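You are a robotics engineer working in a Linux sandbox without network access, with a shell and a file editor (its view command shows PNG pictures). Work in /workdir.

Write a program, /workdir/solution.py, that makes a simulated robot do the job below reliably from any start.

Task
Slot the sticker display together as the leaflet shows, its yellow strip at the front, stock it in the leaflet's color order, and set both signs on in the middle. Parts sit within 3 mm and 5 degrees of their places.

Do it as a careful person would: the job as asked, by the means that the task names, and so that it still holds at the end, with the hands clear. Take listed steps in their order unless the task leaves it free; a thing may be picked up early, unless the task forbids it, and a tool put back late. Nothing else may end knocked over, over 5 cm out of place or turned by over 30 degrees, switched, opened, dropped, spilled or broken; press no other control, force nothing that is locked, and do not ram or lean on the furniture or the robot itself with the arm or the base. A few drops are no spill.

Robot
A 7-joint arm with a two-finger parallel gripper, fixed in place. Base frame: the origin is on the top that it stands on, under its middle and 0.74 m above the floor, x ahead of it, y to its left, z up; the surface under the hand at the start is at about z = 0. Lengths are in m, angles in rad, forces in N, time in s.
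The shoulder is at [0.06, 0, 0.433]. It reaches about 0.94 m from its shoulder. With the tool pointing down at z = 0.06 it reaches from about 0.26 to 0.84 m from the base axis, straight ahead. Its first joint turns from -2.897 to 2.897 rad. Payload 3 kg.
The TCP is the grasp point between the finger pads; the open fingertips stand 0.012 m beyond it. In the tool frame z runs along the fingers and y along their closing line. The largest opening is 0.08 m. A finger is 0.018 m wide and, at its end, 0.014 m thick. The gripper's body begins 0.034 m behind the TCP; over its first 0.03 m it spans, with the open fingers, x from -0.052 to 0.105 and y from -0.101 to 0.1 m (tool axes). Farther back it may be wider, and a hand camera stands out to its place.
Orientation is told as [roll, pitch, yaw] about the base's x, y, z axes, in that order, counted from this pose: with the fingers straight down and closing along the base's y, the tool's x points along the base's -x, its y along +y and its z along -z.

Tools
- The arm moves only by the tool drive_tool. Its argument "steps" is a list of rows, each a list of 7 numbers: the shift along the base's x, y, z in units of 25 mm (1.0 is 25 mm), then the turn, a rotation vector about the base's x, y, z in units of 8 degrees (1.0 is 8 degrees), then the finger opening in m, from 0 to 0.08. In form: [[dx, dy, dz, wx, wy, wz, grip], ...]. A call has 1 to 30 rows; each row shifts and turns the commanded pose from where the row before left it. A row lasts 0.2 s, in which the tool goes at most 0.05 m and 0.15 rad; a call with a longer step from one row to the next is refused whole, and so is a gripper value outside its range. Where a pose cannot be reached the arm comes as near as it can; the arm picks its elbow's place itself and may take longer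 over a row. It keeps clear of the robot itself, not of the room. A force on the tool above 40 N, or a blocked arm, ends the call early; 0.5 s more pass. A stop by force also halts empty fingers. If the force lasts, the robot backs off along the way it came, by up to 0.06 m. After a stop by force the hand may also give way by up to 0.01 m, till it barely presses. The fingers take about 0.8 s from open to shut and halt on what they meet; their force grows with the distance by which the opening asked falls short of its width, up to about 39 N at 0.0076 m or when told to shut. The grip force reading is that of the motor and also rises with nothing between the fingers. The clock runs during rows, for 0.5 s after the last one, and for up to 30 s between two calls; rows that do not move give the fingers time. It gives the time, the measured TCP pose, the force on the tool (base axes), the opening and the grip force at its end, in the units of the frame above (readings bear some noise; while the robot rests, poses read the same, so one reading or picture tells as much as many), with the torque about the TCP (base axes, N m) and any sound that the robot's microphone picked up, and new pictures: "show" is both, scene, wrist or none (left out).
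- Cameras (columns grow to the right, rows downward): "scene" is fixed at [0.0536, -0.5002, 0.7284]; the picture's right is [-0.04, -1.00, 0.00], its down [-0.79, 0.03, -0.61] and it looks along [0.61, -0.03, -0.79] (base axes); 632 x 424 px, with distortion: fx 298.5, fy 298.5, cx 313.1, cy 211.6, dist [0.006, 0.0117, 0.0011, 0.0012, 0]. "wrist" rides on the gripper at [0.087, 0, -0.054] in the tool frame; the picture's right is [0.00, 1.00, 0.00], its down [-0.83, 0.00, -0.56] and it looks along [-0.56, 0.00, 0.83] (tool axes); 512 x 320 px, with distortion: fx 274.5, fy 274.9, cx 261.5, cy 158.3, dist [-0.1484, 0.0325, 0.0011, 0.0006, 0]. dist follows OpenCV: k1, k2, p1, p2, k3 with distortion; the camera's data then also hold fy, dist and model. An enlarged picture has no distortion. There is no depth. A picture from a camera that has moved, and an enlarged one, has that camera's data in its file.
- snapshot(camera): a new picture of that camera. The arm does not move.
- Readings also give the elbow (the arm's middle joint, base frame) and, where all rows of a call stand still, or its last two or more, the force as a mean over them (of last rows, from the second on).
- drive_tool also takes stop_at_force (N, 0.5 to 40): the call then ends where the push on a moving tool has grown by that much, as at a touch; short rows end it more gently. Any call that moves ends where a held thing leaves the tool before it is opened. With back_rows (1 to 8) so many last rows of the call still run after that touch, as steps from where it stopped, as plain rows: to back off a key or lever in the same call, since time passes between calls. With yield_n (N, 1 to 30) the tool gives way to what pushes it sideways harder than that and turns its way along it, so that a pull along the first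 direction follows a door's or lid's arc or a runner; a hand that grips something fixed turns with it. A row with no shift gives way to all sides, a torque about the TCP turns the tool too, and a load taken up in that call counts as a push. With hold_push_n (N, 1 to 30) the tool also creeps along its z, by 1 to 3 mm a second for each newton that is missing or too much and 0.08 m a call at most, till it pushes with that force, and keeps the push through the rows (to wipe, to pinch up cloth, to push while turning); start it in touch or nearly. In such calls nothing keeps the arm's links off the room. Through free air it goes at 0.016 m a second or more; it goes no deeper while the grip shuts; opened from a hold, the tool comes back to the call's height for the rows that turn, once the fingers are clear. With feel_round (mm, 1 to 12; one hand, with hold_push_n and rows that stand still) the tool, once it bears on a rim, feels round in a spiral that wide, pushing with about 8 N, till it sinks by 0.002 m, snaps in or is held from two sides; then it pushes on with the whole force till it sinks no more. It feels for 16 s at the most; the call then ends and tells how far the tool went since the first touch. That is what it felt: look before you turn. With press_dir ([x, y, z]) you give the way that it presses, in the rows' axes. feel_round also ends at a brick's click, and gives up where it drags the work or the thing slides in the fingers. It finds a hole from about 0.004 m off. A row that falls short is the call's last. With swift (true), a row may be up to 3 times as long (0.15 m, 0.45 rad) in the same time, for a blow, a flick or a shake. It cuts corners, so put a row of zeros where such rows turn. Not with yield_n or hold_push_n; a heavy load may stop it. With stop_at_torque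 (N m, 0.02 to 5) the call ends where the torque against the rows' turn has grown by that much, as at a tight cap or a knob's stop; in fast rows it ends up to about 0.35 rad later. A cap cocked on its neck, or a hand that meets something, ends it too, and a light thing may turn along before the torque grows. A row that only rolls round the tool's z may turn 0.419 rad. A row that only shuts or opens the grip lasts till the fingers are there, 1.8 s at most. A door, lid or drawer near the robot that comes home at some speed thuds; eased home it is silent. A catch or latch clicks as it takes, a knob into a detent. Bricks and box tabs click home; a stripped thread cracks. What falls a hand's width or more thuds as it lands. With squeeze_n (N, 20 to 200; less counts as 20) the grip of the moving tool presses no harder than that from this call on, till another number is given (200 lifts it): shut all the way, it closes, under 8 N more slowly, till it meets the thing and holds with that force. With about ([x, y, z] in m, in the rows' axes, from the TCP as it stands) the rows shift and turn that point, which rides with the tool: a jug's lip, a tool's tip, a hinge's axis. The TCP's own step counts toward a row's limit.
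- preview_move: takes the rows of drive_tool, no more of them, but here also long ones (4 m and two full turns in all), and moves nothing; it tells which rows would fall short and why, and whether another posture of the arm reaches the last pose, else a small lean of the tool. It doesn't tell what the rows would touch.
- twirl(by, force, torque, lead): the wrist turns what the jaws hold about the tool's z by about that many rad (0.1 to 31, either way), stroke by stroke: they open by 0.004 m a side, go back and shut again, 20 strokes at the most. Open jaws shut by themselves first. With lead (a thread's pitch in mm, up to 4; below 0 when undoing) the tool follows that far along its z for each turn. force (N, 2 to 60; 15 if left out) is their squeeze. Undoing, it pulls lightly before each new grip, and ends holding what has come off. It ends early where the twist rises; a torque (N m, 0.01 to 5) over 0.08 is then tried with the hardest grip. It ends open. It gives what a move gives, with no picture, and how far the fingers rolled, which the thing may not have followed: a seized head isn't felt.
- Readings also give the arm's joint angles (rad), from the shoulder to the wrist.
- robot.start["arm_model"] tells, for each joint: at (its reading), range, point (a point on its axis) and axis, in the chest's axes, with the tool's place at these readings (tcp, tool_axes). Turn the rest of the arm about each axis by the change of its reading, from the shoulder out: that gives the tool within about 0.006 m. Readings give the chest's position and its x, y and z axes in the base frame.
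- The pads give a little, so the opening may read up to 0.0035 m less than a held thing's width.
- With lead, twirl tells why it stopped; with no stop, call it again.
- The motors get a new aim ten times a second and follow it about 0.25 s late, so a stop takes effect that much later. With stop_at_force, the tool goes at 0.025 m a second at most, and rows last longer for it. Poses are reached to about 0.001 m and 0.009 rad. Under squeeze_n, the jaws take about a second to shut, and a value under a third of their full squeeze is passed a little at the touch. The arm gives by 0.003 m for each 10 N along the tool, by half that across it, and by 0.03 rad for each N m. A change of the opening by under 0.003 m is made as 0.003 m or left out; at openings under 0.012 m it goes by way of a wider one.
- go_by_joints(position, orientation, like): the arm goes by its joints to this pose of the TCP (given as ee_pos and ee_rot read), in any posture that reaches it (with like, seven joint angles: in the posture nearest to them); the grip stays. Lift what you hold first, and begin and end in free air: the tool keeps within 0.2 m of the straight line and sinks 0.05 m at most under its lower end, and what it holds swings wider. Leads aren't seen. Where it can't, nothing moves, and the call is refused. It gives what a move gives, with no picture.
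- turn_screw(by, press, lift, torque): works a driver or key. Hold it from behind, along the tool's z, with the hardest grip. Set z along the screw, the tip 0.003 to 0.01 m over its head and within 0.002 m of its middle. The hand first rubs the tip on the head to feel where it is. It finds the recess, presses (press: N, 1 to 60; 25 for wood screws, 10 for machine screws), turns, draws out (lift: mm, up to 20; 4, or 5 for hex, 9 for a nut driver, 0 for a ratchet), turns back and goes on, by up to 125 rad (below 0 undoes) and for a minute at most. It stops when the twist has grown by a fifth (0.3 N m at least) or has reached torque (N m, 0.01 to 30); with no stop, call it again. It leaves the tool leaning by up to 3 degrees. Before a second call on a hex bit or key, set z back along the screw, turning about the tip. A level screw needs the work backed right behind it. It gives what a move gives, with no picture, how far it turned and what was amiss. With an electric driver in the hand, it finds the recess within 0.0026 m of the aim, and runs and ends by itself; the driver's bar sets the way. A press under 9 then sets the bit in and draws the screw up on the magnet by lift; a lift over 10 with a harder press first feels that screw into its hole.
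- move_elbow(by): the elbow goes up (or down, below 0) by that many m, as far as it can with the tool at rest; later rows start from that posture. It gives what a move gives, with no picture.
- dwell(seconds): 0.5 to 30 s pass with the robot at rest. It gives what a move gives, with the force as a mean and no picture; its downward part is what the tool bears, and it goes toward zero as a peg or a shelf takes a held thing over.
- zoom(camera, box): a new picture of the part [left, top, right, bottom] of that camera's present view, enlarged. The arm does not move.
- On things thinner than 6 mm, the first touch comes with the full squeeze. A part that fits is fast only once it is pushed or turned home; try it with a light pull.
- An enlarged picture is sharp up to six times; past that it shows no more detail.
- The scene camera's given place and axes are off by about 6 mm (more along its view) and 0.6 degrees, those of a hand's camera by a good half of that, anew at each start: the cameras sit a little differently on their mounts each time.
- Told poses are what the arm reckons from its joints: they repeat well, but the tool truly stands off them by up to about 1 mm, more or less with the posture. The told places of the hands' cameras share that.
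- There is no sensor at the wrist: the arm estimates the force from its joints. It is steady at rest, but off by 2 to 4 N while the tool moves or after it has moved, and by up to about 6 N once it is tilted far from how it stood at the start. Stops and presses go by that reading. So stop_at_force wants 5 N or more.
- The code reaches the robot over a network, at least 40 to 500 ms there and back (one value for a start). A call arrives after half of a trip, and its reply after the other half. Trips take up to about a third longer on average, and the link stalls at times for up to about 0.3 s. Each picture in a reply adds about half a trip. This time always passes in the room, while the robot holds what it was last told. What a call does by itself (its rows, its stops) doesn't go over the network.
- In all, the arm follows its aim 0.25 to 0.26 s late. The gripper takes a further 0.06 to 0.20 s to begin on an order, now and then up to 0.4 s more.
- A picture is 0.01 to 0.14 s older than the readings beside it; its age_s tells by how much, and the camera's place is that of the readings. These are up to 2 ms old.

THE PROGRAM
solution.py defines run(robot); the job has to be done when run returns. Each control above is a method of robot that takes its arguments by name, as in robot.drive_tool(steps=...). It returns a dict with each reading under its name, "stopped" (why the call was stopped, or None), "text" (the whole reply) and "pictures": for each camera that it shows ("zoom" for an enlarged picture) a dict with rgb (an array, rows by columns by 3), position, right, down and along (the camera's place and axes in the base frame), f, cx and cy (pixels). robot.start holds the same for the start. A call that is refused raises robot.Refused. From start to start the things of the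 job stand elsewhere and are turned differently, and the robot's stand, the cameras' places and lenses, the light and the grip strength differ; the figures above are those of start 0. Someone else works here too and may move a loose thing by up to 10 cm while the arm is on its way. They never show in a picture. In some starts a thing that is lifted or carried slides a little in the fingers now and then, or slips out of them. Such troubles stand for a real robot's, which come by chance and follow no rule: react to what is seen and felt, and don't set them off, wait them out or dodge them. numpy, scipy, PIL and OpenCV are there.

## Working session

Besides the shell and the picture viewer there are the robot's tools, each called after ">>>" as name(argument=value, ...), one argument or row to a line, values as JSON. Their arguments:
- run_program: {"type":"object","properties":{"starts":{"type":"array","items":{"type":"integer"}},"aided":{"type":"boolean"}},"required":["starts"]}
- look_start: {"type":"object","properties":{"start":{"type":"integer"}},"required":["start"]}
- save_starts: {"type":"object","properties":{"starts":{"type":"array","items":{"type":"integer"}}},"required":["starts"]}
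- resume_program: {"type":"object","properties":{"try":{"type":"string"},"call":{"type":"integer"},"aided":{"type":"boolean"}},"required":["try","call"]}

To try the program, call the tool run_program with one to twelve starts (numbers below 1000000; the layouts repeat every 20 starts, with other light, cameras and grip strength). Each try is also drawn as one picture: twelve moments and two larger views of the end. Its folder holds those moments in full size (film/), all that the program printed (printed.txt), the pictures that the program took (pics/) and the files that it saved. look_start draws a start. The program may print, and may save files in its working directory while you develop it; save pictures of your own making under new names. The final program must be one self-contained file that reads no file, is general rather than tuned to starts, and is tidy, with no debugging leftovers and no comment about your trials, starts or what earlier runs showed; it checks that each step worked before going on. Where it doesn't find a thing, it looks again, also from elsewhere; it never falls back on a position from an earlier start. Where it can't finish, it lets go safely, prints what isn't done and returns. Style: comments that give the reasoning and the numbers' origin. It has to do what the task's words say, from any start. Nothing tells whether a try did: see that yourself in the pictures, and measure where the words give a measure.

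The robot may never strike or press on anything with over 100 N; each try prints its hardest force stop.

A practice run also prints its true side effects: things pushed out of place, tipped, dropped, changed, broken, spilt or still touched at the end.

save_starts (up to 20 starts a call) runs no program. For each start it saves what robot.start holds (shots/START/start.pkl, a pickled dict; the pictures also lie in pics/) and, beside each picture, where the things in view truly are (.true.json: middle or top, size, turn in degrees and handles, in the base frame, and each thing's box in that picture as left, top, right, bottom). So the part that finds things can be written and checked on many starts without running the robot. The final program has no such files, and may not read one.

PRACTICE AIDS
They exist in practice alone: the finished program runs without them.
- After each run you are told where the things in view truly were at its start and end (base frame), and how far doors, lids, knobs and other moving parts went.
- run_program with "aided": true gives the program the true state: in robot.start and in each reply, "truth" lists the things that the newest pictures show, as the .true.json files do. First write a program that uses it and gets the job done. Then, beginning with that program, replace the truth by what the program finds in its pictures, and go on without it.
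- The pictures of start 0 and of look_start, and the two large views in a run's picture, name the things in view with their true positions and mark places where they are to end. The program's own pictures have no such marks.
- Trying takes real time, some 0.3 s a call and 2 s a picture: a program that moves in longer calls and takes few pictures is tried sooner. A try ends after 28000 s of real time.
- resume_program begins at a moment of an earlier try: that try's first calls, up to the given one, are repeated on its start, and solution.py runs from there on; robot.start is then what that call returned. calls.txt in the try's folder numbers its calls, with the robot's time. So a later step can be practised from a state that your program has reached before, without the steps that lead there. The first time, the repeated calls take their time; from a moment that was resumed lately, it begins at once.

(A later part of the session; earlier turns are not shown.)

View /workdir/runs/058_start248/film.png

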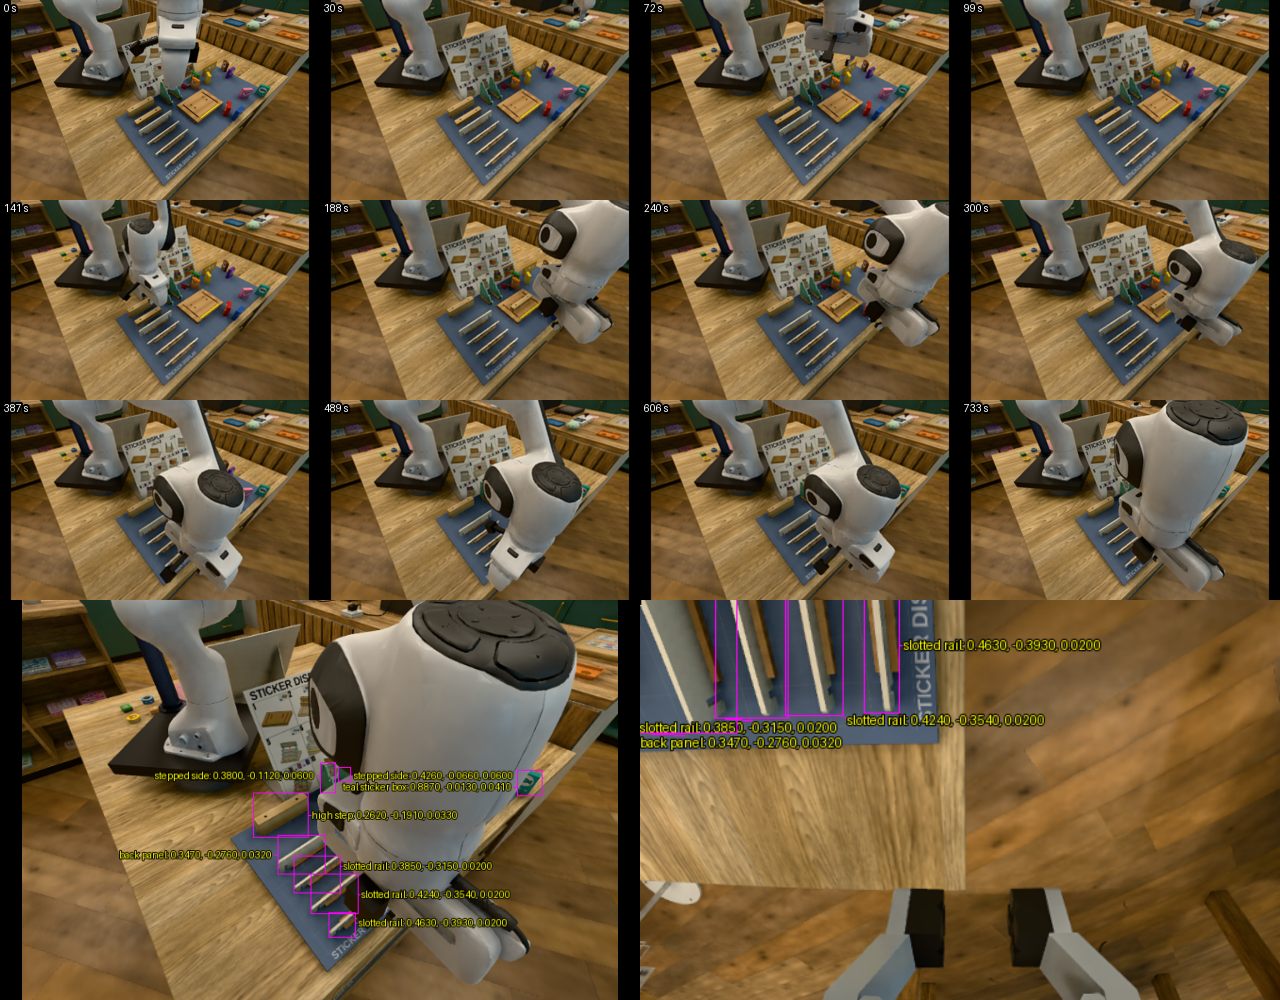

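View /workdir/v/a.png

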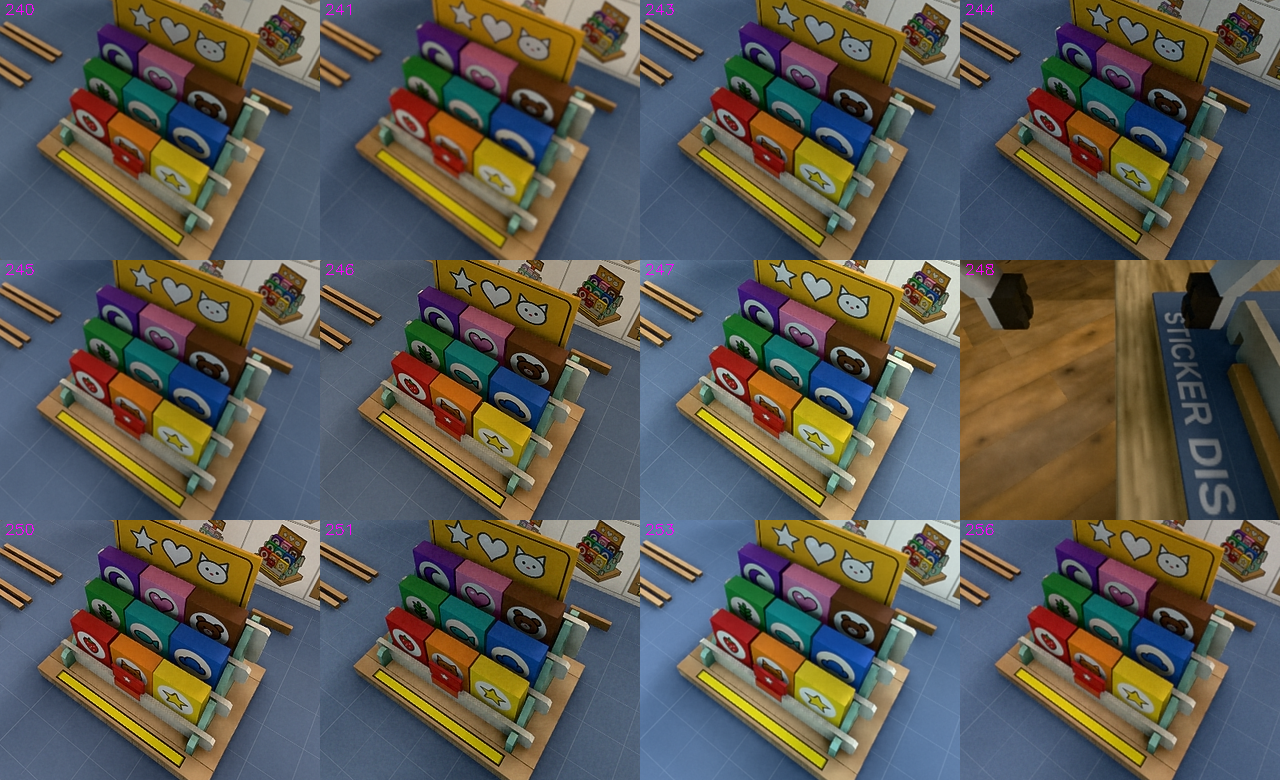

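```bash
cd /workdir && cat src/45_parts* | head -330
```

```text
# ----------------------------------------------------------------------------
# The parts: where each goes, how it may be gripped, and the way in
# ----------------------------------------------------------------------------

class Grasp(collections.namedtuple("Grasp", "tool width cost roll face interim", defaults=[0.0, None, False])):
    """The tool's pose in the part's frame, once the fingers are shut.

    roll (rad, about the tool's x): the hand comes down leaning to one side, and the pads tip the part
    over by that much as they close. face: of a plate that is held by its edges, the normal toward the hand.
    interim: it is so far off the middle that the part would swivel between the pads as it is pushed home.
    """

    def leaving(self, pose):
        """The shift that takes the open fingertips off the edges of a plate at this pose."""
        return np.eye(4) if self.face is None else frame(0.015 * pose[:3, :3] @ self.face)

    def over(self, pose, back=0.0):
        """The tool about to grip the part at this pose, or so far back: as straight up as the gripped faces allow."""
        across = (pose @ self.tool)[:3, 1]
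        return shift(*back * unit(EZ - across[2] * across)) @ pose @ self.tool @ turn(EX, self.roll)

    @property
    def feel(self):
        """On a plate's edges every millimetre counts, so the fingertips feel for the floor from this far up."""
        return 0.0 if self.face is None else 0.003

    @property
    def gap(self):
        """Wide enough to clear the part. Under 12 mm the fingers would swing wider on their way."""
        return max(self.width + 0.006, 0.0122)

    @property
    def entry_gap(self):
        return self.gap + 2.5 * TIP * abs(np.tan(self.roll))


class Way(collections.namedtuple("Way", "points rims nudges")):
    """How a part comes down to a place, in mm from there and in the display's axes.

    points: x, y, z and maybe a tilt about x (degrees). They keep it off what is beside it for as long as can be.
    rims: the heights at which it may land on something. nudges: the shifts to try then, each both ways.
    """

    def frames(self, touched=()):
        """The ends of the rows, from 2 mm over the last touch.

        The arm stops 0.25 s late and gives by 1 mm for 2.6 N. So near a rim, at the bottom and where it has
        touched before, it goes 1.3 mm a row: that keeps a touch near 10 N.
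        """
        points = np.array([(*point, 0)[:4] for point in self.points[::-1]], float)
        heights = [*points[:, 2], *(rim + 1.8 - 1.3 * k for rim in (*self.rims, 0, *touched) for k in range(6))]
        z = np.unique(np.minimum(heights, min(touched, default=np.inf) + 1.8))[::-1]
        x, y, _, tilt = (np.interp(z, points[:, 2], column) for column in points.T)
        return twist(np.c_[x * MM, y * MM, z * MM, np.outer(tilt * DEG, EX)])


STRAIGHT_DOWN = Way([(0, 0, 8)], (5, -5), ())     # onto the mat, from 7 mm too early to 10 mm too late
INTO_HOLDER = Way([(0, 0, 15)], [10], np.outer((1.2, 2.4, 3.6, 4.8), EY))     # it has 1.8 mm to spare


def grasps_at(spot, closing, width, angles=(0,), ahead=0, cost=0.0, inward=-EZ):
    """Grasps from above (or along inward), swung by these angles (degrees) about the closing line, with
    the camera on either side. The TCP lies at the spot (mm), or so far from it toward the camera."""
    grasps = []
    for angle, y in itertools.product(angles, (closing, -closing)):
        z = apply(turn(closing, angle * DEG), inward)
        x = np.cross(y, z)
        grasps.append(Grasp(frame((spot + ahead * x) * MM, np.transpose([x, y, z])), width * MM, cost))
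    return grasps


def box_grasps():
    """Across each pair of faces and from all round, so that a box that lies can be fetched and stood up.
    With the TCP 4.5 mm under its top, the fingertips just clear the rail behind a pocket. Over its broad
    face the TCP stays 1.5 mm outside, or leaning fingertips would reach the table."""
    grasps, half = [], np.array([23, 8.5, 32])
    for closing, outward, inset in itertools.product(np.eye(3), itertools.product((-1, 0, 1), repeat=3), (4.5, 1)):
        outward = np.array(outward)
        spot = 32 * EZ + outward * (half - [inset, -1.5, inset])
        if outward.any() and not outward @ closing and (inset > 1 or not outward[1]) and (outward[1] or not closing[2]):
            # Whatever leaves less of the pads on the box costs.
            cost = 0.5 * (inset == 1) + 0.1 * (abs(outward).sum() > 1) + 0.8 * abs(outward[1]) + 0.3 * closing[2]
            grasps += grasps_at(spot, closing, 2 * half @ closing, range(-45, 46, 15), cost=cost, inward=-unit(outward))
    return grasps


def dip(angle):
    """How far (mm) the fingertips' lowest corner is under the TCP, with the hand swung by so many degrees."""
    return 12 * np.cos(angle * DEG) + 9 * abs(np.sin(angle * DEG))


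def clear_of(shape, grasps):
    """Those grasps that keep the hand's body off the part."""
    return [grasp for grasp in grasps
            if distances_to_blocks(apply(inverse(grasp.tool), shape.skin), hand_blocks(grasp.width)[8:]).min() > 0.003]


def rolled(grasps, angles=(7, 13, 20)):
    """These grasps for a hand that has no room unless it leans aside."""
    return [grasp._replace(roll=sign * angle * DEG, cost=grasp.cost + 1 + angle / 10)
            for sign, angle, grasp in itertools.product((-1, 1), angles, grasps) if not grasp.roll]


def along_top(shape, height, width, offsets, angles=(0,), ahead=0):
    """Grasps across a part's top edge, the fingertips as deep as with the upright TCP at this height."""
    return clear_of(shape, [grasp for x, angle in itertools.product(offsets, angles) for grasp in grasps_at(
        x * EX + (height - 12 + dip(angle)) * EZ, EY, width, [angle], ahead, abs(x) / 50)])


def by_corners(shape, offset, width, bottom=0):
    """Grasps at 45 degrees on a plate's four corners. Each serves in two stances, a quarter turn apart."""
    top = shape.size[2] / MM
    grasps = [grasp._replace(interim=True) for end in (-1, 1)
              for grasp in along_top(shape, top - 2, width, [end * offset], [end * 45])]
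    flip = shift(z=(top + bottom) * MM) @ turn(EY, np.pi)
    return grasps + clear_of(shape, [grasp._replace(tool=flip @ grasp.tool) for grasp in grasps])


def by_edges(shape, spots, closing, width, angles=(0, -25, 25, -45, 45), tipped=0.0):
    """Grasps at these x and z, for a part that has fallen on its face (its top tipped down by so many degrees more).

    The fingertips go 15 mm deep, or to 0.8 mm off the floor. The angles count toward the part's top, or else toward
    its right end. Swung by 45 degrees one way as it picks and the other way as it puts, the hand stands the part up.
    """
    grasps, thickness = [], shape.size[1] / MM
    for face, (x, z), angle in itertools.product((EY, -EY), spots, angles):
        spot, up = x * EX + z * EZ, face * np.cos(tipped * DEG) - EZ * np.sin(tipped * DEG)
        cost = 0.5 + np.linalg.norm(spot - shape.middle / MM) / 100
        spot += up * ((shape.vertices / MM - spot) @ up).min() + up * (max(0.8, thickness - 15) + dip(angle))
        across, swing = unit(closing - (closing @ up) * up), angle * np.cross(closing, face).sum()
        grasps += [grasp._replace(face=up if thickness < 15 else None)
                   for grasp in grasps_at(spot, across, width, [swing], cost=cost, inward=-up)]
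    return clear_of(shape, grasps)


def rough_grasps(part, floor, alley):
    """For a part that leans on something, or lies askew in an alley where the hand only fits lengthwise:
    level grasps across it, wherever it is narrow enough. It would swing from one far off its middle,
    and creep out of one where it tapers."""
    points, grasps = apply(part.pose, part.shape.skin) / MM, []
    for along in [*part.level_axes, np.cross(EZ, alley)]:
        closing, stations = np.cross(EZ, along), points @ along
        for station in np.arange(stations.min() + 9, stations.max() - 8, 12):
            slab = points[abs(stations - station) < 9]      # as wide as a finger
            top = slab[:, 2].max()
            slab = slab[slab[:, 2] > top - 25]
            sides = slab[np.argsort(slab @ closing)[[0, -1]]]
            tips = min(sides[:, 2].min() - 4, top - 15)
            spot = station * along + (sides @ closing).mean() * closing + max(tips, floor / MM + 0.8) * EZ
            halves = np.array_split(slab[np.argsort(slab @ along)] @ closing, 2)
            cost = abs(station - stations.mean()) / 50 + abs(np.ptp(halves[0]) - np.ptp(halves[1])) / 9
            width, face = np.ptp(sides @ closing), part.pose[2, :3] if tips < floor / MM else None
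            grasps += [Grasp(inverse(part.pose) @ grasp.tool, grasp.width, cost + abs(angle) / 90, face=face)
                       for angle in (0, -25, 25, -45, 45)
                       for grasp in grasps_at(spot + dip(angle) * EZ, closing, width, [angle])]
    grasps = clear_of(part.shape, [grasp for grasp in grasps if grasp.gap < OPEN])
    return grasps + rolled(grasps)


def stance(shape, turned):
    """The shape so turned, with its middle above the origin and its underside at zero."""
    return shift(*-apply(turned, shape.middle)[:2], -apply(turned, shape.vertices)[:, 2].min()) @ turned


UPRIGHT = np.eye(4)
ON_FACE, ON_END = ([turn(axis, np.pi / 2), turn(-axis, np.pi / 2)] for axis in (EX, EY))


class Part(Thing):
    """A piece of the kit.

    place: where it ends, in the display's frame (mm). turns: the ways round that it may sit there (degrees).
    holder: what it first stands in. firm: whether it bears the gripper's full squeeze.
    """

    def __init__(self, name, shape, grasps, place=None, way=None, turns=(0, 180), holder=None, firm=False):
        super().__init__(name, shape)
        self.grasps, self.place, self.way, self.turns, self.firm = grasps, place, way, turns, firm
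        self.holder = holder and Thing("holder", holder)
        self.bias = np.zeros(3)                 # how far off its place it is aimed (mm)
        self.falls = [ON_FACE[0], ON_END[0]]    # how else it may come to rest, but for what looks alike
        self.rests = [UPRIGHT, *ON_FACE]        # how it may be set down on its way
        self.prop_lean = None   # if given, it may be stood on end in a holder, where it leans by so many degrees
        self.may_lie = False    # whether to reckon with those falls
        self.twin = None        # turns it into a pose that only its print, notches or holes tell from its own
        self.double = None      # a part of its shape that may pass for it
        self.telltales = None   # its shape with only the edges of those notches or holes
        self.bother = 3         # what it costs, in carries, to move it out of the way
        self.carrier = None     # the rail that a sign sits on
        self.in_doubt = False   # whether it needs a close look before it is gripped
        self.shut_in = False    # whether it must be moved before the frame is built
        self.placed = False
        self.last_seen = None   # where it was when it was lost from sight,
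        self.missed_from = np.zeros(3)      # and where the camera was

    @property
    def upright(self):
        return self.pose[2, 2] > 0.99

    @property
    def level_axes(self):
        return unit(self.pose[:3, :3].T * [1, 1, 0])[abs(self.pose[2, :3]) < 0.7]

    @property
    def stances(self):
        return [stance(self.shape, turned) for turned in [UPRIGHT] + self.falls * self.may_lie]

    @property
    def slides(self):
        """Slid along itself, a long part still has most of its edges and colours right.
        So for one that has fallen, these poses are tried as well."""
        return [self.pose @ shift(x * MM) for x in (-24, -16, -8, 8, 16, 24)
                if self.may_lie and self.shape.size[0] > 0.1]

    def has_twin(self, axis, angle, by_edges):
        self.twin = frame(self.shape.middle) @ turn(axis, angle * DEG) @ frame(-self.shape.middle)
        if by_edges:
            points, self.telltales = self.shape.edges[:, 0], copy.copy(self.shape)
            self.telltales.edges = self.shape.edges[KDTree(apply(self.twin, points)).query(points)[0] > 1.5 * MM]


NUDGES = (0.6 * EY, 0.6 * EX, 1.2 * EY, 1.2 * EX)


def step(name, tier):
    """One that has fallen on its face is stood on its end first, and from there laid on its holes."""
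    height = RISE * (tier + 1)
    shape, offsets = step_shape(height), (0, -15, 15, -30, 30, -45, 45)
    grasps = along_top(shape, height - 3, 23.7, offsets, (-45, *range(-40, 41, 10), 45))
    # A step may stand between the robot's slab and the leaflet.
    grasps += rolled(along_top(shape, height - 3, 23.7, (0, -20, 20, -40, 40), range(-30, 31, 15)), (12, 20))
    grasps += by_edges(shape, [(x, height / 2) for x in (0, -25, 25, -45, 45, -63, 63)], EZ, height)
    way = Way([(0, 3 * tier, RISE + 4), (0, 3 * tier, PEG_HEIGHT + 5), (0, 0, PEG_HEIGHT + 3)], [PEG_HEIGHT], NUDGES)
    part = Part(name, shape, grasps, (0, PEG_Y[tier], 0), way, firm=True)
    part.rests += ON_END
    if not tier:        # it is square in section
        part.has_twin(EX, 90, by_edges=True)
    return part


def side(name, hand):
    """It is gripped in its tall half, as low as the hand's body allows over the top. A push on its far end
    would swivel it between the pads, so it dips its back corner into the slot first (by 2.5 mm, at 3 degrees),
    and the slot then guides the rest."""
    shape, grasps = side_shape(), grasps_at(22 * EX + 76 * EZ, EY, 6)
    # If it has fallen on its face, it is taken between its bottom edge and the flat top of one of its lower two stairs,
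    # and stood on its back edge. From there it is taken across its faces.
    grasps += by_edges(shape, [(-45, 15)], EZ, 30) + by_edges(shape, [(-20, 27)], EZ, 54)
    grasps += clear_of(shape, grasps_at(np.array([-6, 0, 46]), EY, 6, (-25, -45, -65), cost=1))
    way = Way([(3 * hand, -1.5, SLOT_DEPTH + 2 * RISE + 6, -3), (3 * hand, -1.5, 16, -3), (0, -1.5, 14, -3),
               (0, -1.5, 8.5, -3), (0, 0.3, 6.5, -3), (0, 0.3, 3)], (SLOT_DEPTH + 2.5, 5),
              (0.6 * EX, 1.2 * EX, 1.2 * EY, 1.8 * EX))
    part = Part(name, shape, grasps, (hand * SIDE_X, 0, -SLOT_DEPTH), way, [90], holder_shape(70), True)
    part.falls = [*ON_FACE, ON_END[0]]
    part.rests = [UPRIGHT, *part.falls]
    return part


def rail(name, tier):
    """The fingertips stay over its holder (10 mm high). Off the middle, the camera sees its near end.
    One that has fallen on its face is stood on its end in a holder, and taken from there by its upper corner."""
    height, grip = (46, 42) if tier == 3 else (22, 24)
    shape = rail_shape(height)
    grasps = (along_top(shape, grip, 5, (0, -20, 20, -40, 40), range(-30, 31, 10), ahead=12)
              + by_corners(shape, 72, 5)
              + by_edges(shape, [(x, height / 2) for x in (0, -30, 30, -58, 58, -80, 80, -89, 89)], EZ, height))
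    part = Part(name, shape, grasps, (0, RAIL_Y[tier], min(tier, 2) * RISE),
                Way([(0, 0, height + 4)], (height, height / 2), NUDGES), holder=holder_shape(118), firm=True)
    part.has_twin(EY, 180, by_edges=True)
    part.prop_lean = 10
    return part


def frame_parts():
    """In the leaflet's order."""
    return [step("low step", 0), step("high step", 1), side("left side", -1), side("right side", 1),
            *map(rail, ("front rail", "middle rail", "rear rail", "back panel"), range(4))]


def sign(name, shape, grasps, place, way, tipped):
    """One that has fallen rests on its foot and its top edge, so it is turned by more than a right angle."""
    part = Part(name, shape, grasps, place, way)
    part.rests = [UPRIGHT, turn(EX, (90 + tipped) * DEG), turn(-EX, (90 + tipped) * DEG)]
    part.falls = part.rests[1:2]
    return part


def signs():
    # The small sign is set on by its ends: across its faces, the hand's body would meet the back panel.
    # A higher grip clears more things, but leaves less of the pads on the sign.
    shape, nudges = sign_shape("red", 10, 36, 31, (22.5, 10, 10)), np.outer((0.5, 1, 1.5, 2), EY)
    grips = (31, EX, 36, 0), (35, EX, 36, 0.4), (30, EY, 3, 0.3), (35, EY, 3, 0.9)
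    grasps = [grasp for height, closing, width, cost in grips
              for grasp in grasps_at(height * EZ, closing, width, range(-40, 41, 20), cost=cost)]
    grasps += by_edges(shape, [(0, 22)], EX, 36, (0, 25, 47, 50), 8.2)
    small = sign("small sign", shape, grasps, (0, RAIL_Y[0], 22 - 10), Way([(0, 0, 13)], [10], nudges), 8.2)
    # If the header has fallen, it is stood up as a rail is.
    shape = sign_shape("amber", 16, 130, 81, (53, 94, 30))
    grasps = (along_top(shape, 76, 3, (0, -20, 20), range(-30, 31, 10)) + by_corners(shape, 48, 3, 19)
              + by_edges(shape, [(x, 50) for x in (-30, 30, -52, 52)], EZ, 62, tipped=2.4)
              + by_edges(shape, [(0, 8)], EX, 30, (0, -25, 25, 35), 2.4))
    way = Way([(0, 2, 38), (0, 2, 21), (0, 0, 19)], [16], nudges)
    header = sign("header sign", shape, grasps, (0, RAIL_Y[3], 94 - 16), way, 2.4)
    header.prop_lean = 25
    return small, header


def boxes():
    grasps = box_grasps()
    stock = {colour: Part(colour + " box", box_shape(colour), grasps) for colour in BOX_COLOURS}
    for box in stock.values():
        box.has_twin(EY, 180, by_edges=False)
        box.may_lie, box.bother = True, 1.5
        box.rests += ON_END
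    stock["brown"].double = stock["orange"]
    return stock


def assign(box, row, column):
    """Gives a box its place. Rows count from the front and columns from the left; a row is stocked from the right."""
    box.place = ((column - 1) * BOX_PITCH, (RAIL_Y[row] + RAIL_Y[row + 1]) / 2, row * RISE)
    # A row has 5 mm to spare, and most of that is kept for the last box to go in. A sign's foot reaches
    # 1.6 mm into the middle of the front pocket and of the back one, so those rows stand off it.
    box.bias = np.array([(0.2, 0.8, 0.4)[column], 0.6 * (1 - row), 0])
    # It passes its neighbour's top at 64 mm, the side and the rail behind it at 46, the rail before it at 22.
    x, y = -2.5 * (column > 0), -1.5 + 0.6 * (row == 2)
    inward = EX if column == 0 else -EX
    box.way = Way([(-2.5, y, 68), (-2.5, y, 53), (x, y, 50), (x, y, 32), (x, 0, 28), (x, 0, 15), (0, 0, 10)],
                  (46, 22), (inward, EY, 2 * inward))
    return box
```

```bash
cd /workdir && cat src/50_bench*
```

```text
# ----------------------------------------------------------------------------
# The bench: what is known to be where, and moving and looking without touching it
# ----------------------------------------------------------------------------

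WHOLE = (0, 0, 512, 320)          # the hand camera's whole picture,
PAST_FINGERS = (64, 0, 448, 240)  # and the part that the fingers leave free
CLOSE_UP = (128, 40, 384, 200)
# A find's merit is its colours' agreement plus the share of its edges found, so 2 at best.
SURE, GOOD, LIKELY, POOR = 1.3, 1.1, 0.9, 0.65
# The median colours of the mat, the base and the leaflet, in the palette's terms.
USUAL = {"mat": (63, 80, 103), "wood": (170, 134, 90), "white": (147, 147, 140)}


def within(centre, radius, floor):
    """That floor, cut down to a disc."""
    return lambda points: np.where(np.linalg.norm((points - centre)[..., :2], axis=-1) < radius, floor(points), np.nan)


def among(spots, height):
    """A floor of this height, as far as these spots reach."""
    sides = ConvexHull(spots[:, :2]).equations
    return lambda points: np.where((points[..., :2] @ sides[:, :2].T + sides[:, 2] < 0).all(-1), height, np.nan)


class BareMat:
    """A map of where the mat has been seen bare. The signs' stands are known by this alone."""
    CELL = 0.005

    def __init__(self, mat):
        self.mat = mat
        self.corner = mat.shape.corners[0, :2] + self.CELL / 2
        self.votes = np.zeros(np.round(mat.shape.size[:2] / self.CELL).astype(int))

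    def points(self, cells):
        return apply(self.mat.pose, np.c_[self.corner + self.CELL * cells, np.zeros(len(cells))])

    def cells(self, points):
        cells = np.round((apply(inverse(self.mat.pose), points)[..., :2] - self.corner) / self.CELL).astype(int)
        return tuple(np.moveaxis(np.clip(cells, 0, np.array(self.votes.shape) - 1), -1, 0))

    def add(self, view, things):
        cells = np.argwhere(np.isfinite(self.votes))
        pixels = view.project(self.points(cells))
        shown = view.shows(pixels, 2)
        x, y = pixels[shown].astype(int).T
        hidden = np.any([np.isfinite(view.shadow(thing)[y // 2, x // 2]) for thing in things + [view.hand]], axis=0)
        self.votes[tuple(cells[shown].T)] += (2 * view.likeness("mat")[y, x] - 1) * ~hidden

    def free_poses(self, shape, resting, things, appeal):
        """For every 30 degrees, the four best poses of the shape, so turned, on bare mat. Each comes with its
        merit: its room (m) plus the appeal of its spot."""
        free = self.votes > 0
        free[[0, -1]] = free[:, [0, -1]] = False
        for thing in things:
            free[self.cells(apply(thing.pose, thing.shape.skin))] = False
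        distance = distance_transform_edt(free) * self.CELL
        spots = self.points(2 * np.argwhere(free[::2, ::2]))
        body = np.r_[shape.corners, shape.corners[0] + shape.size * scatter(30, 3)]
        poses = []
        for yaw in range(0, 360, 30):
            turned = turn(EZ, yaw * DEG) @ stance(shape, resting)
            room = distance[self.cells(spots[:, None] + apply(turned, body))].min(1)
            merit = np.where(room > 0.009, np.minimum(room, 0.04) + appeal(spots), -np.inf)
            for _ in range(4):
                if np.isfinite(merit.max(initial=-np.inf)):
                    spot = spots[merit.argmax()]
                    poses.append((frame(spot) @ turned, merit.max()))
                    merit[np.linalg.norm(spots - spot, axis=1) < 0.08] = -np.inf
        return poses


class Obstacles:
    """The skins of some things, as one cloud of points."""
    FAR = 0.02

    def __init__(self, things):
        skins = [apply(thing.pose, thing.shape.skin) for thing in things]
        self.things, self.points = things, np.concatenate(skins)
        self.owners = np.repeat(np.arange(len(things)), [len(skin) for skin in skins])

    def distances(self, pose, blocks):
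        """How far each thing is from these blocks, given in this frame. FAR stands for more."""
        points = apply(inverse(pose), self.points)
        near = ((points > blocks[:, 0].min(0) - self.FAR) & (points < blocks[:, 1].max(0) + self.FAR)).all(1)
        distances = np.full(len(self.things), self.FAR)
        np.minimum.at(distances, self.owners[near], distances_to_blocks(points[near], blocks))
        return distances

    def from_hand(self, tool, gap):
        """How far each thing is from the hand and the wrist. The arm itself keeps its wrist off the first thing,
        which is its pedestal."""
        distances = self.distances(tool, hand_blocks(gap))
        gaps = distances_to_wrist(self.points, tool)
        near = (gaps < self.FAR) & (self.owners > 0)
        np.minimum.at(distances, self.owners[near], gaps[near])
        return distances


class Bench:
    def __init__(self, robot):
        self.robot, self.arm = robot, Arm(robot)
        self.camera = Camera()
        self.mount = inverse(self.arm.pose) @ View(robot.start["pictures"]["wrist"], self.camera).told
        self.sightings = []       # pairs of the tool's and the camera's told poses
        self.base, self.leaflet = Thing("base", base_shape()), Thing("leaflet", leaflet_shape())
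        self.mat, self.table = Thing("mat", mat_shape()), Thing("table", table_shape())
        self.pedestal = Thing("pedestal", pedestal_shape(), np.eye(4))
        self.parts, self.holders = [], []
        self.level = MAT_HEIGHT * MM      # the mat's top
        self.bare = BareMat(self.mat)
        self.held, self.held_by, self.held_gap, self.taken_from = None, None, 0.0, None
        self.grasp = None         # the tool's pose in the held part's frame
        self.mishaps = []         # tool poses at which a step went wrong
        self.unseen = 0.305       # how high a thing may be that stands unseen: at first, a leaning A3 sheet

    def things(self, *but):
        return [t for t in [self.pedestal, self.base, self.leaflet] + self.holders + self.parts
                if t.pose is not None and t not in but]

    def backdrop(self, *but):
        return self.things(*but) + [self.table] * (self.table.pose is not None)

    @property
    def ceiling(self):
        """The hand travels above all that is loose."""
        return max([self.unseen] + [part.top + 0.02 for part in self.parts
                                    if not (part.pose is None or part.placed or part is self.held)])

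    @property
    def facing(self):
        """The heading of the display's x, in degrees; a look from its front goes 90 more."""
        return heading(self.base.pose[:3, 0]) / DEG

    def on_mat(self, points, margin=0.0):
        return (abs(apply(inverse(self.mat.pose), points)[..., :2]) < self.mat.shape.size[:2] / 2 + margin).all(-1)

    # ---- clearances

    def headroom(self, tool, gap):
        """How far the hand is above the mat or the table. All but the fingers are known less well, by 4 mm."""
        corners = apply(tool, [corners_of(*block) for block in hand_blocks(gap)])
        floor = 0.0 if self.mat.pose is None else self.level - MAT_HEIGHT * MM * ~self.on_mat(corners, 0.01)
        return ((corners[..., 2] - floor).min(1) - 0.004 * (np.arange(len(corners)) >= 8)).min()

    def is_free(self, tool, obstacles):
        """Whether the hand and its load have 15 mm all round at this pose."""
        rooms = obstacles.from_hand(tool, max(self.arm.gap, self.arm.grip))
        if self.held:
            rooms = np.r_[rooms, obstacles.distances(tool @ inverse(self.grasp), self.held.shape.bounds)]
        return rooms.min() > 0.015

    def underside(self, tool):
        """The height of the lowest point of the hand or its load."""
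        heights = lowest(tool, hand_blocks(OPEN))
        if self.held:
            heights = np.r_[heights, lowest(tool @ inverse(self.grasp), self.held.shape.bounds)]
        return heights.min()

    def aloft(self, tool, extra=0.0):
        """This pose, raised if need be till the hand and its load are above the ceiling."""
        for _ in range(2):
            tool = self.arm.chain.eased(shift(z=max(0, self.ceiling + extra - self.underside(tool))) @ tool)
        return tool

    def column(self, tool, height):
        """Poses on the way straight up. Any lean sets in so slowly that the ends of a load stay off the floor."""
        return [self.arm.chain.eased(shift(z=z) @ tool, (z - 0.01) / 0.1)
                for z in np.linspace(0, height, 2 + int(height / 0.02))[1:]]

    # ---- moving

    def lowered(self, poses, obstacles, first, last):
        """A way across that has been let down as far as there is room, so that a load that slips has no far fall.
        It rises and falls only once, and keeps above the first and the last height at its ends."""
        heights = []
        for tool in poses:
            drop, most = 0.0, self.underside(tool) - self.level - 0.028     # the signs' stands are 20 mm high
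            while drop < most and self.is_free(shift(z=-min(drop + 0.012, most)) @ tool, obstacles):
                drop = min(drop + 0.012, most)
            heights.append(tool[2, 3] - drop)
        heights = maximum_filter1d([first, *heights, last], 3)[1:-1]
        heights = np.minimum(np.maximum.accumulate(heights), np.maximum.accumulate(heights[::-1])[::-1])
        return [self.arm.chain.eased(shift(z=z - tool[2, 3]) @ tool) for z, tool in zip(heights, poses)]

    def route(self, goal):
        """A path through free air: up, across and down. None if there is none."""
        arm, wrist, obstacles = self.arm, self.arm.reading["joint angles"][6], Obstacles(self.things(self.held))
        for extra, detour in itertools.product((0, 0.04, 0.09, 0.2), (False, True)):
            up, over = self.aloft(arm.pose, extra), self.aloft(goal, extra)
            across = arm.chain.swing(up, over, wrist)
            if detour:      # by way of an easy pose: upright, at middle reach
                middle = across[len(across) // 2]
                via = tool_pose(0.55 * unit(middle[:3, 3] * [1, 1, 0]) + middle[2, 3] * EZ, yaw=yaw_of(middle))
                across = arm.chain.swing(up, via, wrist) + arm.chain.swing(via, over)
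            across = [self.aloft(T) for T in across]
            if not all(self.is_free(T, obstacles) for T in across if min(apart(T, up)[0], apart(T, over)[0]) > 0.03):
                continue
            ways = [[up] + across]
            if self.held and all(part.pose is not None for part in self.parts):
                ways.insert(0, self.lowered(ways[0], obstacles, arm.pose[2, 3], goal[2, 3]))
            for way in ways:
                if arm.chain.solve(way + [goal], 0.03)[1].all():
                    rise = self.column(arm.pose, (way[0] - arm.pose)[2, 3])
                    fall = self.column(goal, (way[-1] - goal)[2, 3])
                    return rise + way[1:] + fall[::-1] + [goal]
        return None

    def move(self, path, **options):
        """Follows a path that should be free."""
        stopped = self.arm.follow(path, **options)
        self.check_hold()
        distance, angle = apart(self.arm.pose, path[-1])
        if distance > 0.004 or angle > 0.04:
            raise Trouble(f"the arm fell {distance / MM:.0f} mm and {angle / DEG:.0f} degrees short ({stopped})")

    def travel(self, goal):
        path = self.route(goal)
        if path is None:
            raise Trouble("there is no free way to where the hand should go")
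        self.move(path, pace=0.03 if self.held else 0.045)

    def unwind(self):
        """Row by row, the arm's first and third joints can wind up against each other till one meets its stop.
        High over the middle of its reach there is room to undo that."""
        if abs(self.arm.reading["joint angles"][2]) > 0.9 and not self.held:
            self.arm.follow(self.route(tool_pose((0.55, 0, 0.45))) or [self.arm.pose])
            if self.arm.pose[2, 3] > 0.44:
                self.arm.unwind()

    def check_hold(self):
        if self.held:
            self.held.pose = self.arm.pose @ inverse(self.grasp)
            if self.arm.gap < 0.5 * self.held_gap:
                self.lose(self.held)
                raise Trouble("it slipped out of the fingers")

    def lose(self, part):
        part.last_seen, part.pose, part.placed = part.middle * [1, 1, 0] + 0.03 * EZ, None, False
        part.may_lie = True
        if part is self.held:
            self.held = None

    # ---- looking

    def snap(self, box=WHOLE):
        picture = self.robot.zoom(camera="wrist", box=list(box))["pictures"]["zoom"]
        view = View(picture, self.camera, Thing("hand", fingers_shape(round(self.arm.gap / MM * 2) / 2)))
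        self.sightings.append((self.arm.told, view.told))
        # The hand settles by up to 0.5 mm after a move's last reading; the camera's place is newer.
        view.hand.pose = self.arm.pose = view.told @ inverse(self.mount)
        self.check_hold()
        return view

    def look_at(self, point, azimuth, elevation, distance, box=PAST_FINGERS):
        """A view of a point, from as near the given direction (degrees) as the arm can manage; or None."""
        # The box's middle lies this far off the optical axis (row 158, 275 px a radian).
        dip = ((box[1] + box[3]) / 2 - 158) / 275
        options = sorted(itertools.product(range(-150, 181, 30), (elevation, 56, 75, 88), (0, 0.08)),
                         key=lambda o: abs(o[0]) + 2 * abs(o[1] - elevation) + 300 * o[2])
        tools = []
        for swerve, steep, farther in options:
            eye = frame(point) @ turn(EZ, (azimuth + swerve + 90) * DEG) @ turn(EX, (90 + steep) * DEG)
            tools.append(eye @ shift(z=-distance - farther) @ turn(EX, dip) @ inverse(self.mount))
        self.unwind()
        obstacles = Obstacles(self.things(self.held))
        for tool, reached in zip(tools, self.arm.chain.solve(tools, 0.15)[1]):
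            fit_for_it = reached and np.allclose(tool, self.aloft(tool))
            if fit_for_it and all(self.is_free(T, obstacles) for T in [tool] + self.column(tool, 0.2)):
                if path := self.route(tool):
                    self.arm.follow(path)
                    return self.snap(box)
        return None

    def find_base(self):
        """Looks where the scene camera sees the mat, then all over the arm's reach."""
        scene = View(self.robot.zoom(camera="scene", box=[0, 0, 632, 424])["pictures"]["zoom"], Camera())
        blue = scene.on_level(np.argwhere(scene.bluest())[:, ::-1], 0.0)
        blue = blue[(abs(np.linalg.norm(blue, axis=1) - 0.6) < 0.35) & (blue[:, 0] > 0.15)]
        spots = [np.median(blue, axis=0)] if len(blue) > 200 else []
        spots += [apply(turn(EZ, angle * DEG), 0.55 * EX) for angle in (0, -30, 30, -60, 60)]
        for spot in spots:
            view = self.look_at(spot, heading(spot) / DEG, 75, 0.5, WHOLE)
            if view and view.bluest().mean() > 0.05:
                self.camera.gain = np.median(view.rgb[view.bluest()], axis=0) / USUAL["mat"]
                # The table and the floor are wooden, too, so the search keeps to the mat.
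                floor = among(view.on_level(np.argwhere(view.bluest())[:, ::-1], 0.0), 0.008)
                merit, pose = search(self.base, [view], [], [stance(self.base.shape, UPRIGHT)], floor, 0.008)
                if merit > SURE:
                    self.base.pose = levelled(pose, pose[2, 3])
                    return view
        raise Trouble("the base was not found")

    def balance(self, views):
        """The three large things serve as a colour chart, but for channels that the camera cuts off."""
        chart = (self.mat, self.base, self.leaflet)
        shown = np.array([np.median(np.concatenate([
            view.rgb[::2, ::2][np.isfinite(view.shadow(thing)) & (view.likeness(thing.shape.colour)[::2, ::2] > 0.5)]
            for view in views]), axis=0) for thing in chart])
        self.camera.gain = np.average(shown / [USUAL[thing.shape.colour] for thing in chart], 0, shown < 245)

    def calibrate(self, views):
        """The base stands still, so views of it from several sides tell how the camera sits on the hand."""
        # The camera's told place is the tool's, plus the mount, which turns with the hand,
        # plus up to 1 mm that doesn't. The last three equations keep that part small.
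        tools, eyes = np.transpose(self.sightings, (1, 0, 2, 3))
        system = np.c_[np.concatenate(tools[:, :3, :3]), np.tile(np.eye(3), (len(tools), 1))]
        system, sums = np.r_[system, 0.3 * np.eye(6)[3:]], np.r_[(eyes - tools)[:, :3, 3].ravel(), 0, 0, 0]
        mount, self.arm.offset = np.linalg.lstsq(system, sums, None)[0].reshape(2, 3)
        self.mount = frame(mount, Rotation.from_matrix((inverse(tools) @ eyes)[:, :3, :3]).mean().as_matrix())
        for view in views:
            view.hand.pose = view.told @ inverse(self.mount)
        loose = [0.004] * 3 + [0.007] * 3       # twice what the robot's maker gives
        others, spread = self.things(self.base), [0.01, 0.01, 0.01, 0, 0, 0.03]
        fit([self.base], views, others, self.base.pose, spread, (12, 9, 6, 4, 3), loose)
        share, _ = fit([self.base], views, others, self.base.pose, spread, (14, 9, 5, 3, 2, 2), loose, fingers=True)
        if share < 0.6:
            raise Trouble("the views of the base do not agree")
        self.level = self.base.pose[2, 3] - BASE_HEIGHT * MM

    def around(self, x, y, z=0.0):
        return apply(self.base.pose, (x, y, z))

    def sweep(self, turned=0):
        """Views that take in the mat and a margin round it: from the front, and toward both ends."""
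        views = []
        for x, azimuth, elevation in ((-0.2, 60, 78), (-0.12, 90, 65), (0.16, 90, 72), (0.27, 0, 62), (0.3, 130, 80)):
            views.append(self.look_at(self.around(x, 0.03), self.facing + azimuth + turned, elevation, 0.44))
        return [view for view in views if view]

    def survey(self):
        views = [self.find_base()] + self.sweep()
        self.calibrate(views)
        for azimuth in (90, 0, 180, 270):
            views += filter(None, [self.look_at(self.around(0, 0.1), self.facing + azimuth, 56, 0.5, WHOLE)])
            for thing, leaning, lean, slack in ((self.mat, 0, 0, 0.003), (self.leaflet, -30, 0.05, 0.007)):
                if thing.pose is None:
                    floor = within(self.base.middle, 0.6, lambda points: self.level - slack / 2)
                    resting = stance(thing.shape, turn(EX, leaning * DEG))
                    merit, pose = search(thing, views, self.things(), [resting], floor, slack, lean)
                    thing.pose = pose if merit > LIKELY else None
            if self.mat.pose is not None and self.leaflet.pose is not None:
                break
        else:
            raise Trouble("the mat or the leaflet was not found")
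        self.balance(views)
        self.unseen = 0.135       # the tallest part stands 0.111 m high
        close = [self.look_at(self.base.middle, self.facing + azimuth, elevation, 0.28, WHOLE)
                 for azimuth, elevation in ((90, 50), (0, 80), (-90, 70))]
        views += filter(None, close)
        self.calibrate(views)
        self.mat.pose = self.table.pose = levelled(self.mat.pose, self.level)
        return views

    def read_leaflet(self):
        """The colours in the leaflet's view from above: rows from the front, columns from the left."""
        # Eight spots in each of the nine boxes' tops, as the leaflet draws them.
        spots = itertools.product(np.diff(RAIL_Y) / 2 + RAIL_Y[:3], (-1, 0, 1), (-12, -4, 4, 12), (-2, 2))
        cells = PLAN_MIDDLE + PLAN_SCALE * np.array([(n * BOX_PITCH + dx, 0, y + dy) for y, n, dx, dy in spots])
        middle, azimuth = apply(self.leaflet.pose, PLAN_MIDDLE * MM), heading(self.leaflet.pose[:3, 1]) / DEG
        votes = np.zeros((9, 9))
        for swerve, elevation in ((0, 65), (-40, 75), (40, 56), (0, 85)):
            view = self.look_at(middle, azimuth + swerve, elevation, 0.33, (160, 60, 352, 180))
            if view:
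                sheet = Thing("leaflet", self.leaflet.shape, self.leaflet.pose)
                fit([sheet], [view], self.things(self.leaflet), sheet.pose, [0.003] * 3 + [0.005] * 3, (8, 5, 3, 2))
                points = apply(sheet.pose, cells * MM)
                pixels = view.project(points)
                seen = view.shows(pixels, 1)
                for thing in self.things(self.leaflet):
                    seen &= np.isinf(thing.hit(view.pose[:3, 3], view.rays(pixels)))
                x, y = np.round(pixels * seen[:, None]).astype(int).T
                votes += np.transpose([(view.likeness(c)[y, x] * seen).reshape(9, -1).mean(1) for c in BOX_COLOURS])
                cell, colour = linear_sum_assignment(-votes)
                # One cell may be hidden: it takes the colour that is left.
                if (votes[cell, colour] > 0.4).sum() >= 8:
                    return np.array(BOX_COLOURS)[colour].reshape(3, 3)
        raise Trouble("the leaflet's colour order could not be read")

    def floor(self, points):
        """The height of what a loose part rests on here: the table, the mat or the base. The leaflet's
        drawings are in the parts' colours, so what seems to be in it or behind it doesn't count."""
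        x, y, _ = np.moveaxis(apply(inverse(self.leaflet.pose), points * [1, 1, 0]), -1, 0)
        on_base = (abs(apply(inverse(self.base.pose), points)[..., :2]) < self.base.shape.size[:2] / 2).all(-1)
        height = self.level + MM * (BASE_HEIGHT * on_base - MAT_HEIGHT * ~self.on_mat(points))
        return np.where(self.on_mat(points, 0.2) & ((abs(x) > 0.21) | (y < 0)), height, np.nan)

    def tell_from_twin(self, part, views):
        """Turns a pose into its twin if the views say so. Returns whether they leave no doubt."""
        if part.twin is None or not part.may_lie:
            return True
        poses, others = np.array([part.pose, part.pose @ part.twin]), self.backdrop(part)
        if part.telltales:  # proof is a quarter of those edges
            trials = [Thing(part.name, part.telltales, pose) for pose in poses]
            rims = [np.concatenate([edge_offsets(view, trial, others, 3)[2] for view in views]) for trial in trials]
            proofs = np.array([((abs(rim) < 1.5).sum() + 3) / (len(rim) + 10) for rim in rims]) / 0.25
        else:               # proof is half a box's white ring
            proofs = sum(Evidence(view, part.shape, others).weigh(poses, 600)[0] for view in views) / (270 * MM ** 2)
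        if np.ptp(proofs) > 1:
            part.pose = poses[proofs.argmax()]
        return np.ptp(proofs) > 1

    def haunt(self, part):
        """The floor on which a part is sought: all of it, or that round where it was last seen."""
        return self.floor if part.last_seen is None else within(part.last_seen, 0.25, self.floor)

    def settle(self, part, pose, views):
        """Takes a find in one of the part's stances as its pose."""
        part.pose, part.last_seen = pose, None
        if not (part.carrier and part.upright):     # a stand may raise a sign; else the floor pins the depth
            part.pose = shift(z=self.floor(part.middle) - part.bottom) @ pose
            fit([part], views, self.backdrop(part), frame(part.middle), [0.004, 0.004, 0, 0, 0, 0.03], (5, 3, 2, 2))

    def seek(self, part, views, least=LIKELY, stances=None):
        """Searches these views for a loose part, and keeps its pose if the find has that much merit."""
        others = self.backdrop(part)
        merit, pose = search(part, views, others, stances or part.stances, self.haunt(part))
        if merit > least and part.double and part.double.pose is None:
            own, alien = (agreement(Thing(p.name, p.shape, pose), views, others)[0] for p in (part, part.double))
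            if own < alien + 0.2:       # the true one fits its own colour better by twice that
                return False
        if merit > least:
            # From afar, the small sign covers too few pixels to be sure of, and what was lost may rest on something.
            sure = merit > SURE and part.shape.size[0] > 0.04 and part.last_seen is None
            self.settle(part, pose, views)
            part.in_doubt = not (self.tell_from_twin(part, views) and part.upright and sure)
        return merit > least

    def stray_colour(self, part, views):
        """The spots at which these views show the part's colour though no known thing accounts for it."""
        spots = [np.zeros((0, 3))]
        for view in views:
            patch = (Evidence(view, part.shape, self.backdrop()).votes[0] > 0.5).astype(np.uint8)
            pixels = 2 * np.argwhere(cv2.erode(patch, np.ones((5, 5), np.uint8))[::2, ::2])[:, ::-1]
            spots.append(view.on_level(pixels, self.level + 0.02))
        spots = np.concatenate(spots)
        return spots[np.isfinite(self.haunt(part)(spots))]

    def study(self, part, spot):
        """Looks closely, from three sides, at a part that may lie anyhow near this spot, or lean on something.
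        Returns whether it was made out."""
        looks = [self.look_at(spot, heading(spot) / DEG + swerve, 60, 0.28, CLOSE_UP) for swerve in (0, 120, -120)]
        return self.judge(part, spot, [view for view in looks if view])

    def judge(self, part, spot, views):
        """Plain resting is the likeliest, so any other pose has to fit the views clearly better."""
        others, floor = self.backdrop(part), within(spot, 0.1, self.floor)

        def rated(pose):
            return (0, None) if pose is None else (merit_by_view(part, pose, views, others), pose)

        def polished(pose):
            part.pose = pose
            if pose is not None and views:
                refine(part, views, others, frame(part.shape.middle),
                       [0.002] * 3 + [0.02] * 3, [0.005] * 3 + [0.1] * 3, part.slides)
            return part.pose

        resting, pose = rated(search(part, views, others, part.stances, floor)[1])
        finds = [(GOOD, None), rated(polished(part.pose))]
        if max(resting, finds[-1][0]) < 1.65:
            propped = search(part, views, others, part.stances, lambda at: floor(at) + 0.03, 0.035, tumbled=True)
            finds.append(rated(polished(propped[1])))
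        merit, part.pose = max(finds, key=lambda find: find[0])
        if resting > max(merit - 0.1, GOOD):
            self.settle(part, pose, views)
        if part.pose is not None:
            self.tell_from_twin(part, views)
        part.in_doubt, part.last_seen = False, part.last_seen if part.pose is None else None
        return part.pose is not None

    def find_parts(self, views):
        """Sure finds come first, and large parts before small ones, lest one take the place of a look-alike."""
        parts = sorted(self.parts, key=lambda part: -len(part.shape.specks) * part.shape.speck_area)
        for turned in (0, 60):
            views = views if not turned else self.sweep(turned)
            for sure, part in itertools.product((True, False), parts):
                if part.pose is None:
                    self.seek(part, views, *((SURE, part.stances[:1]) if sure else ()))
            for view in views:
                self.bare.add(view, self.things())
            if all(part.pose is not None for part in parts):
                break
        for part in parts:
            if part.holder and part.pose is not None:
                part.holder.pose = levelled(part.pose, self.level)
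                self.holders.append(part.holder)
```

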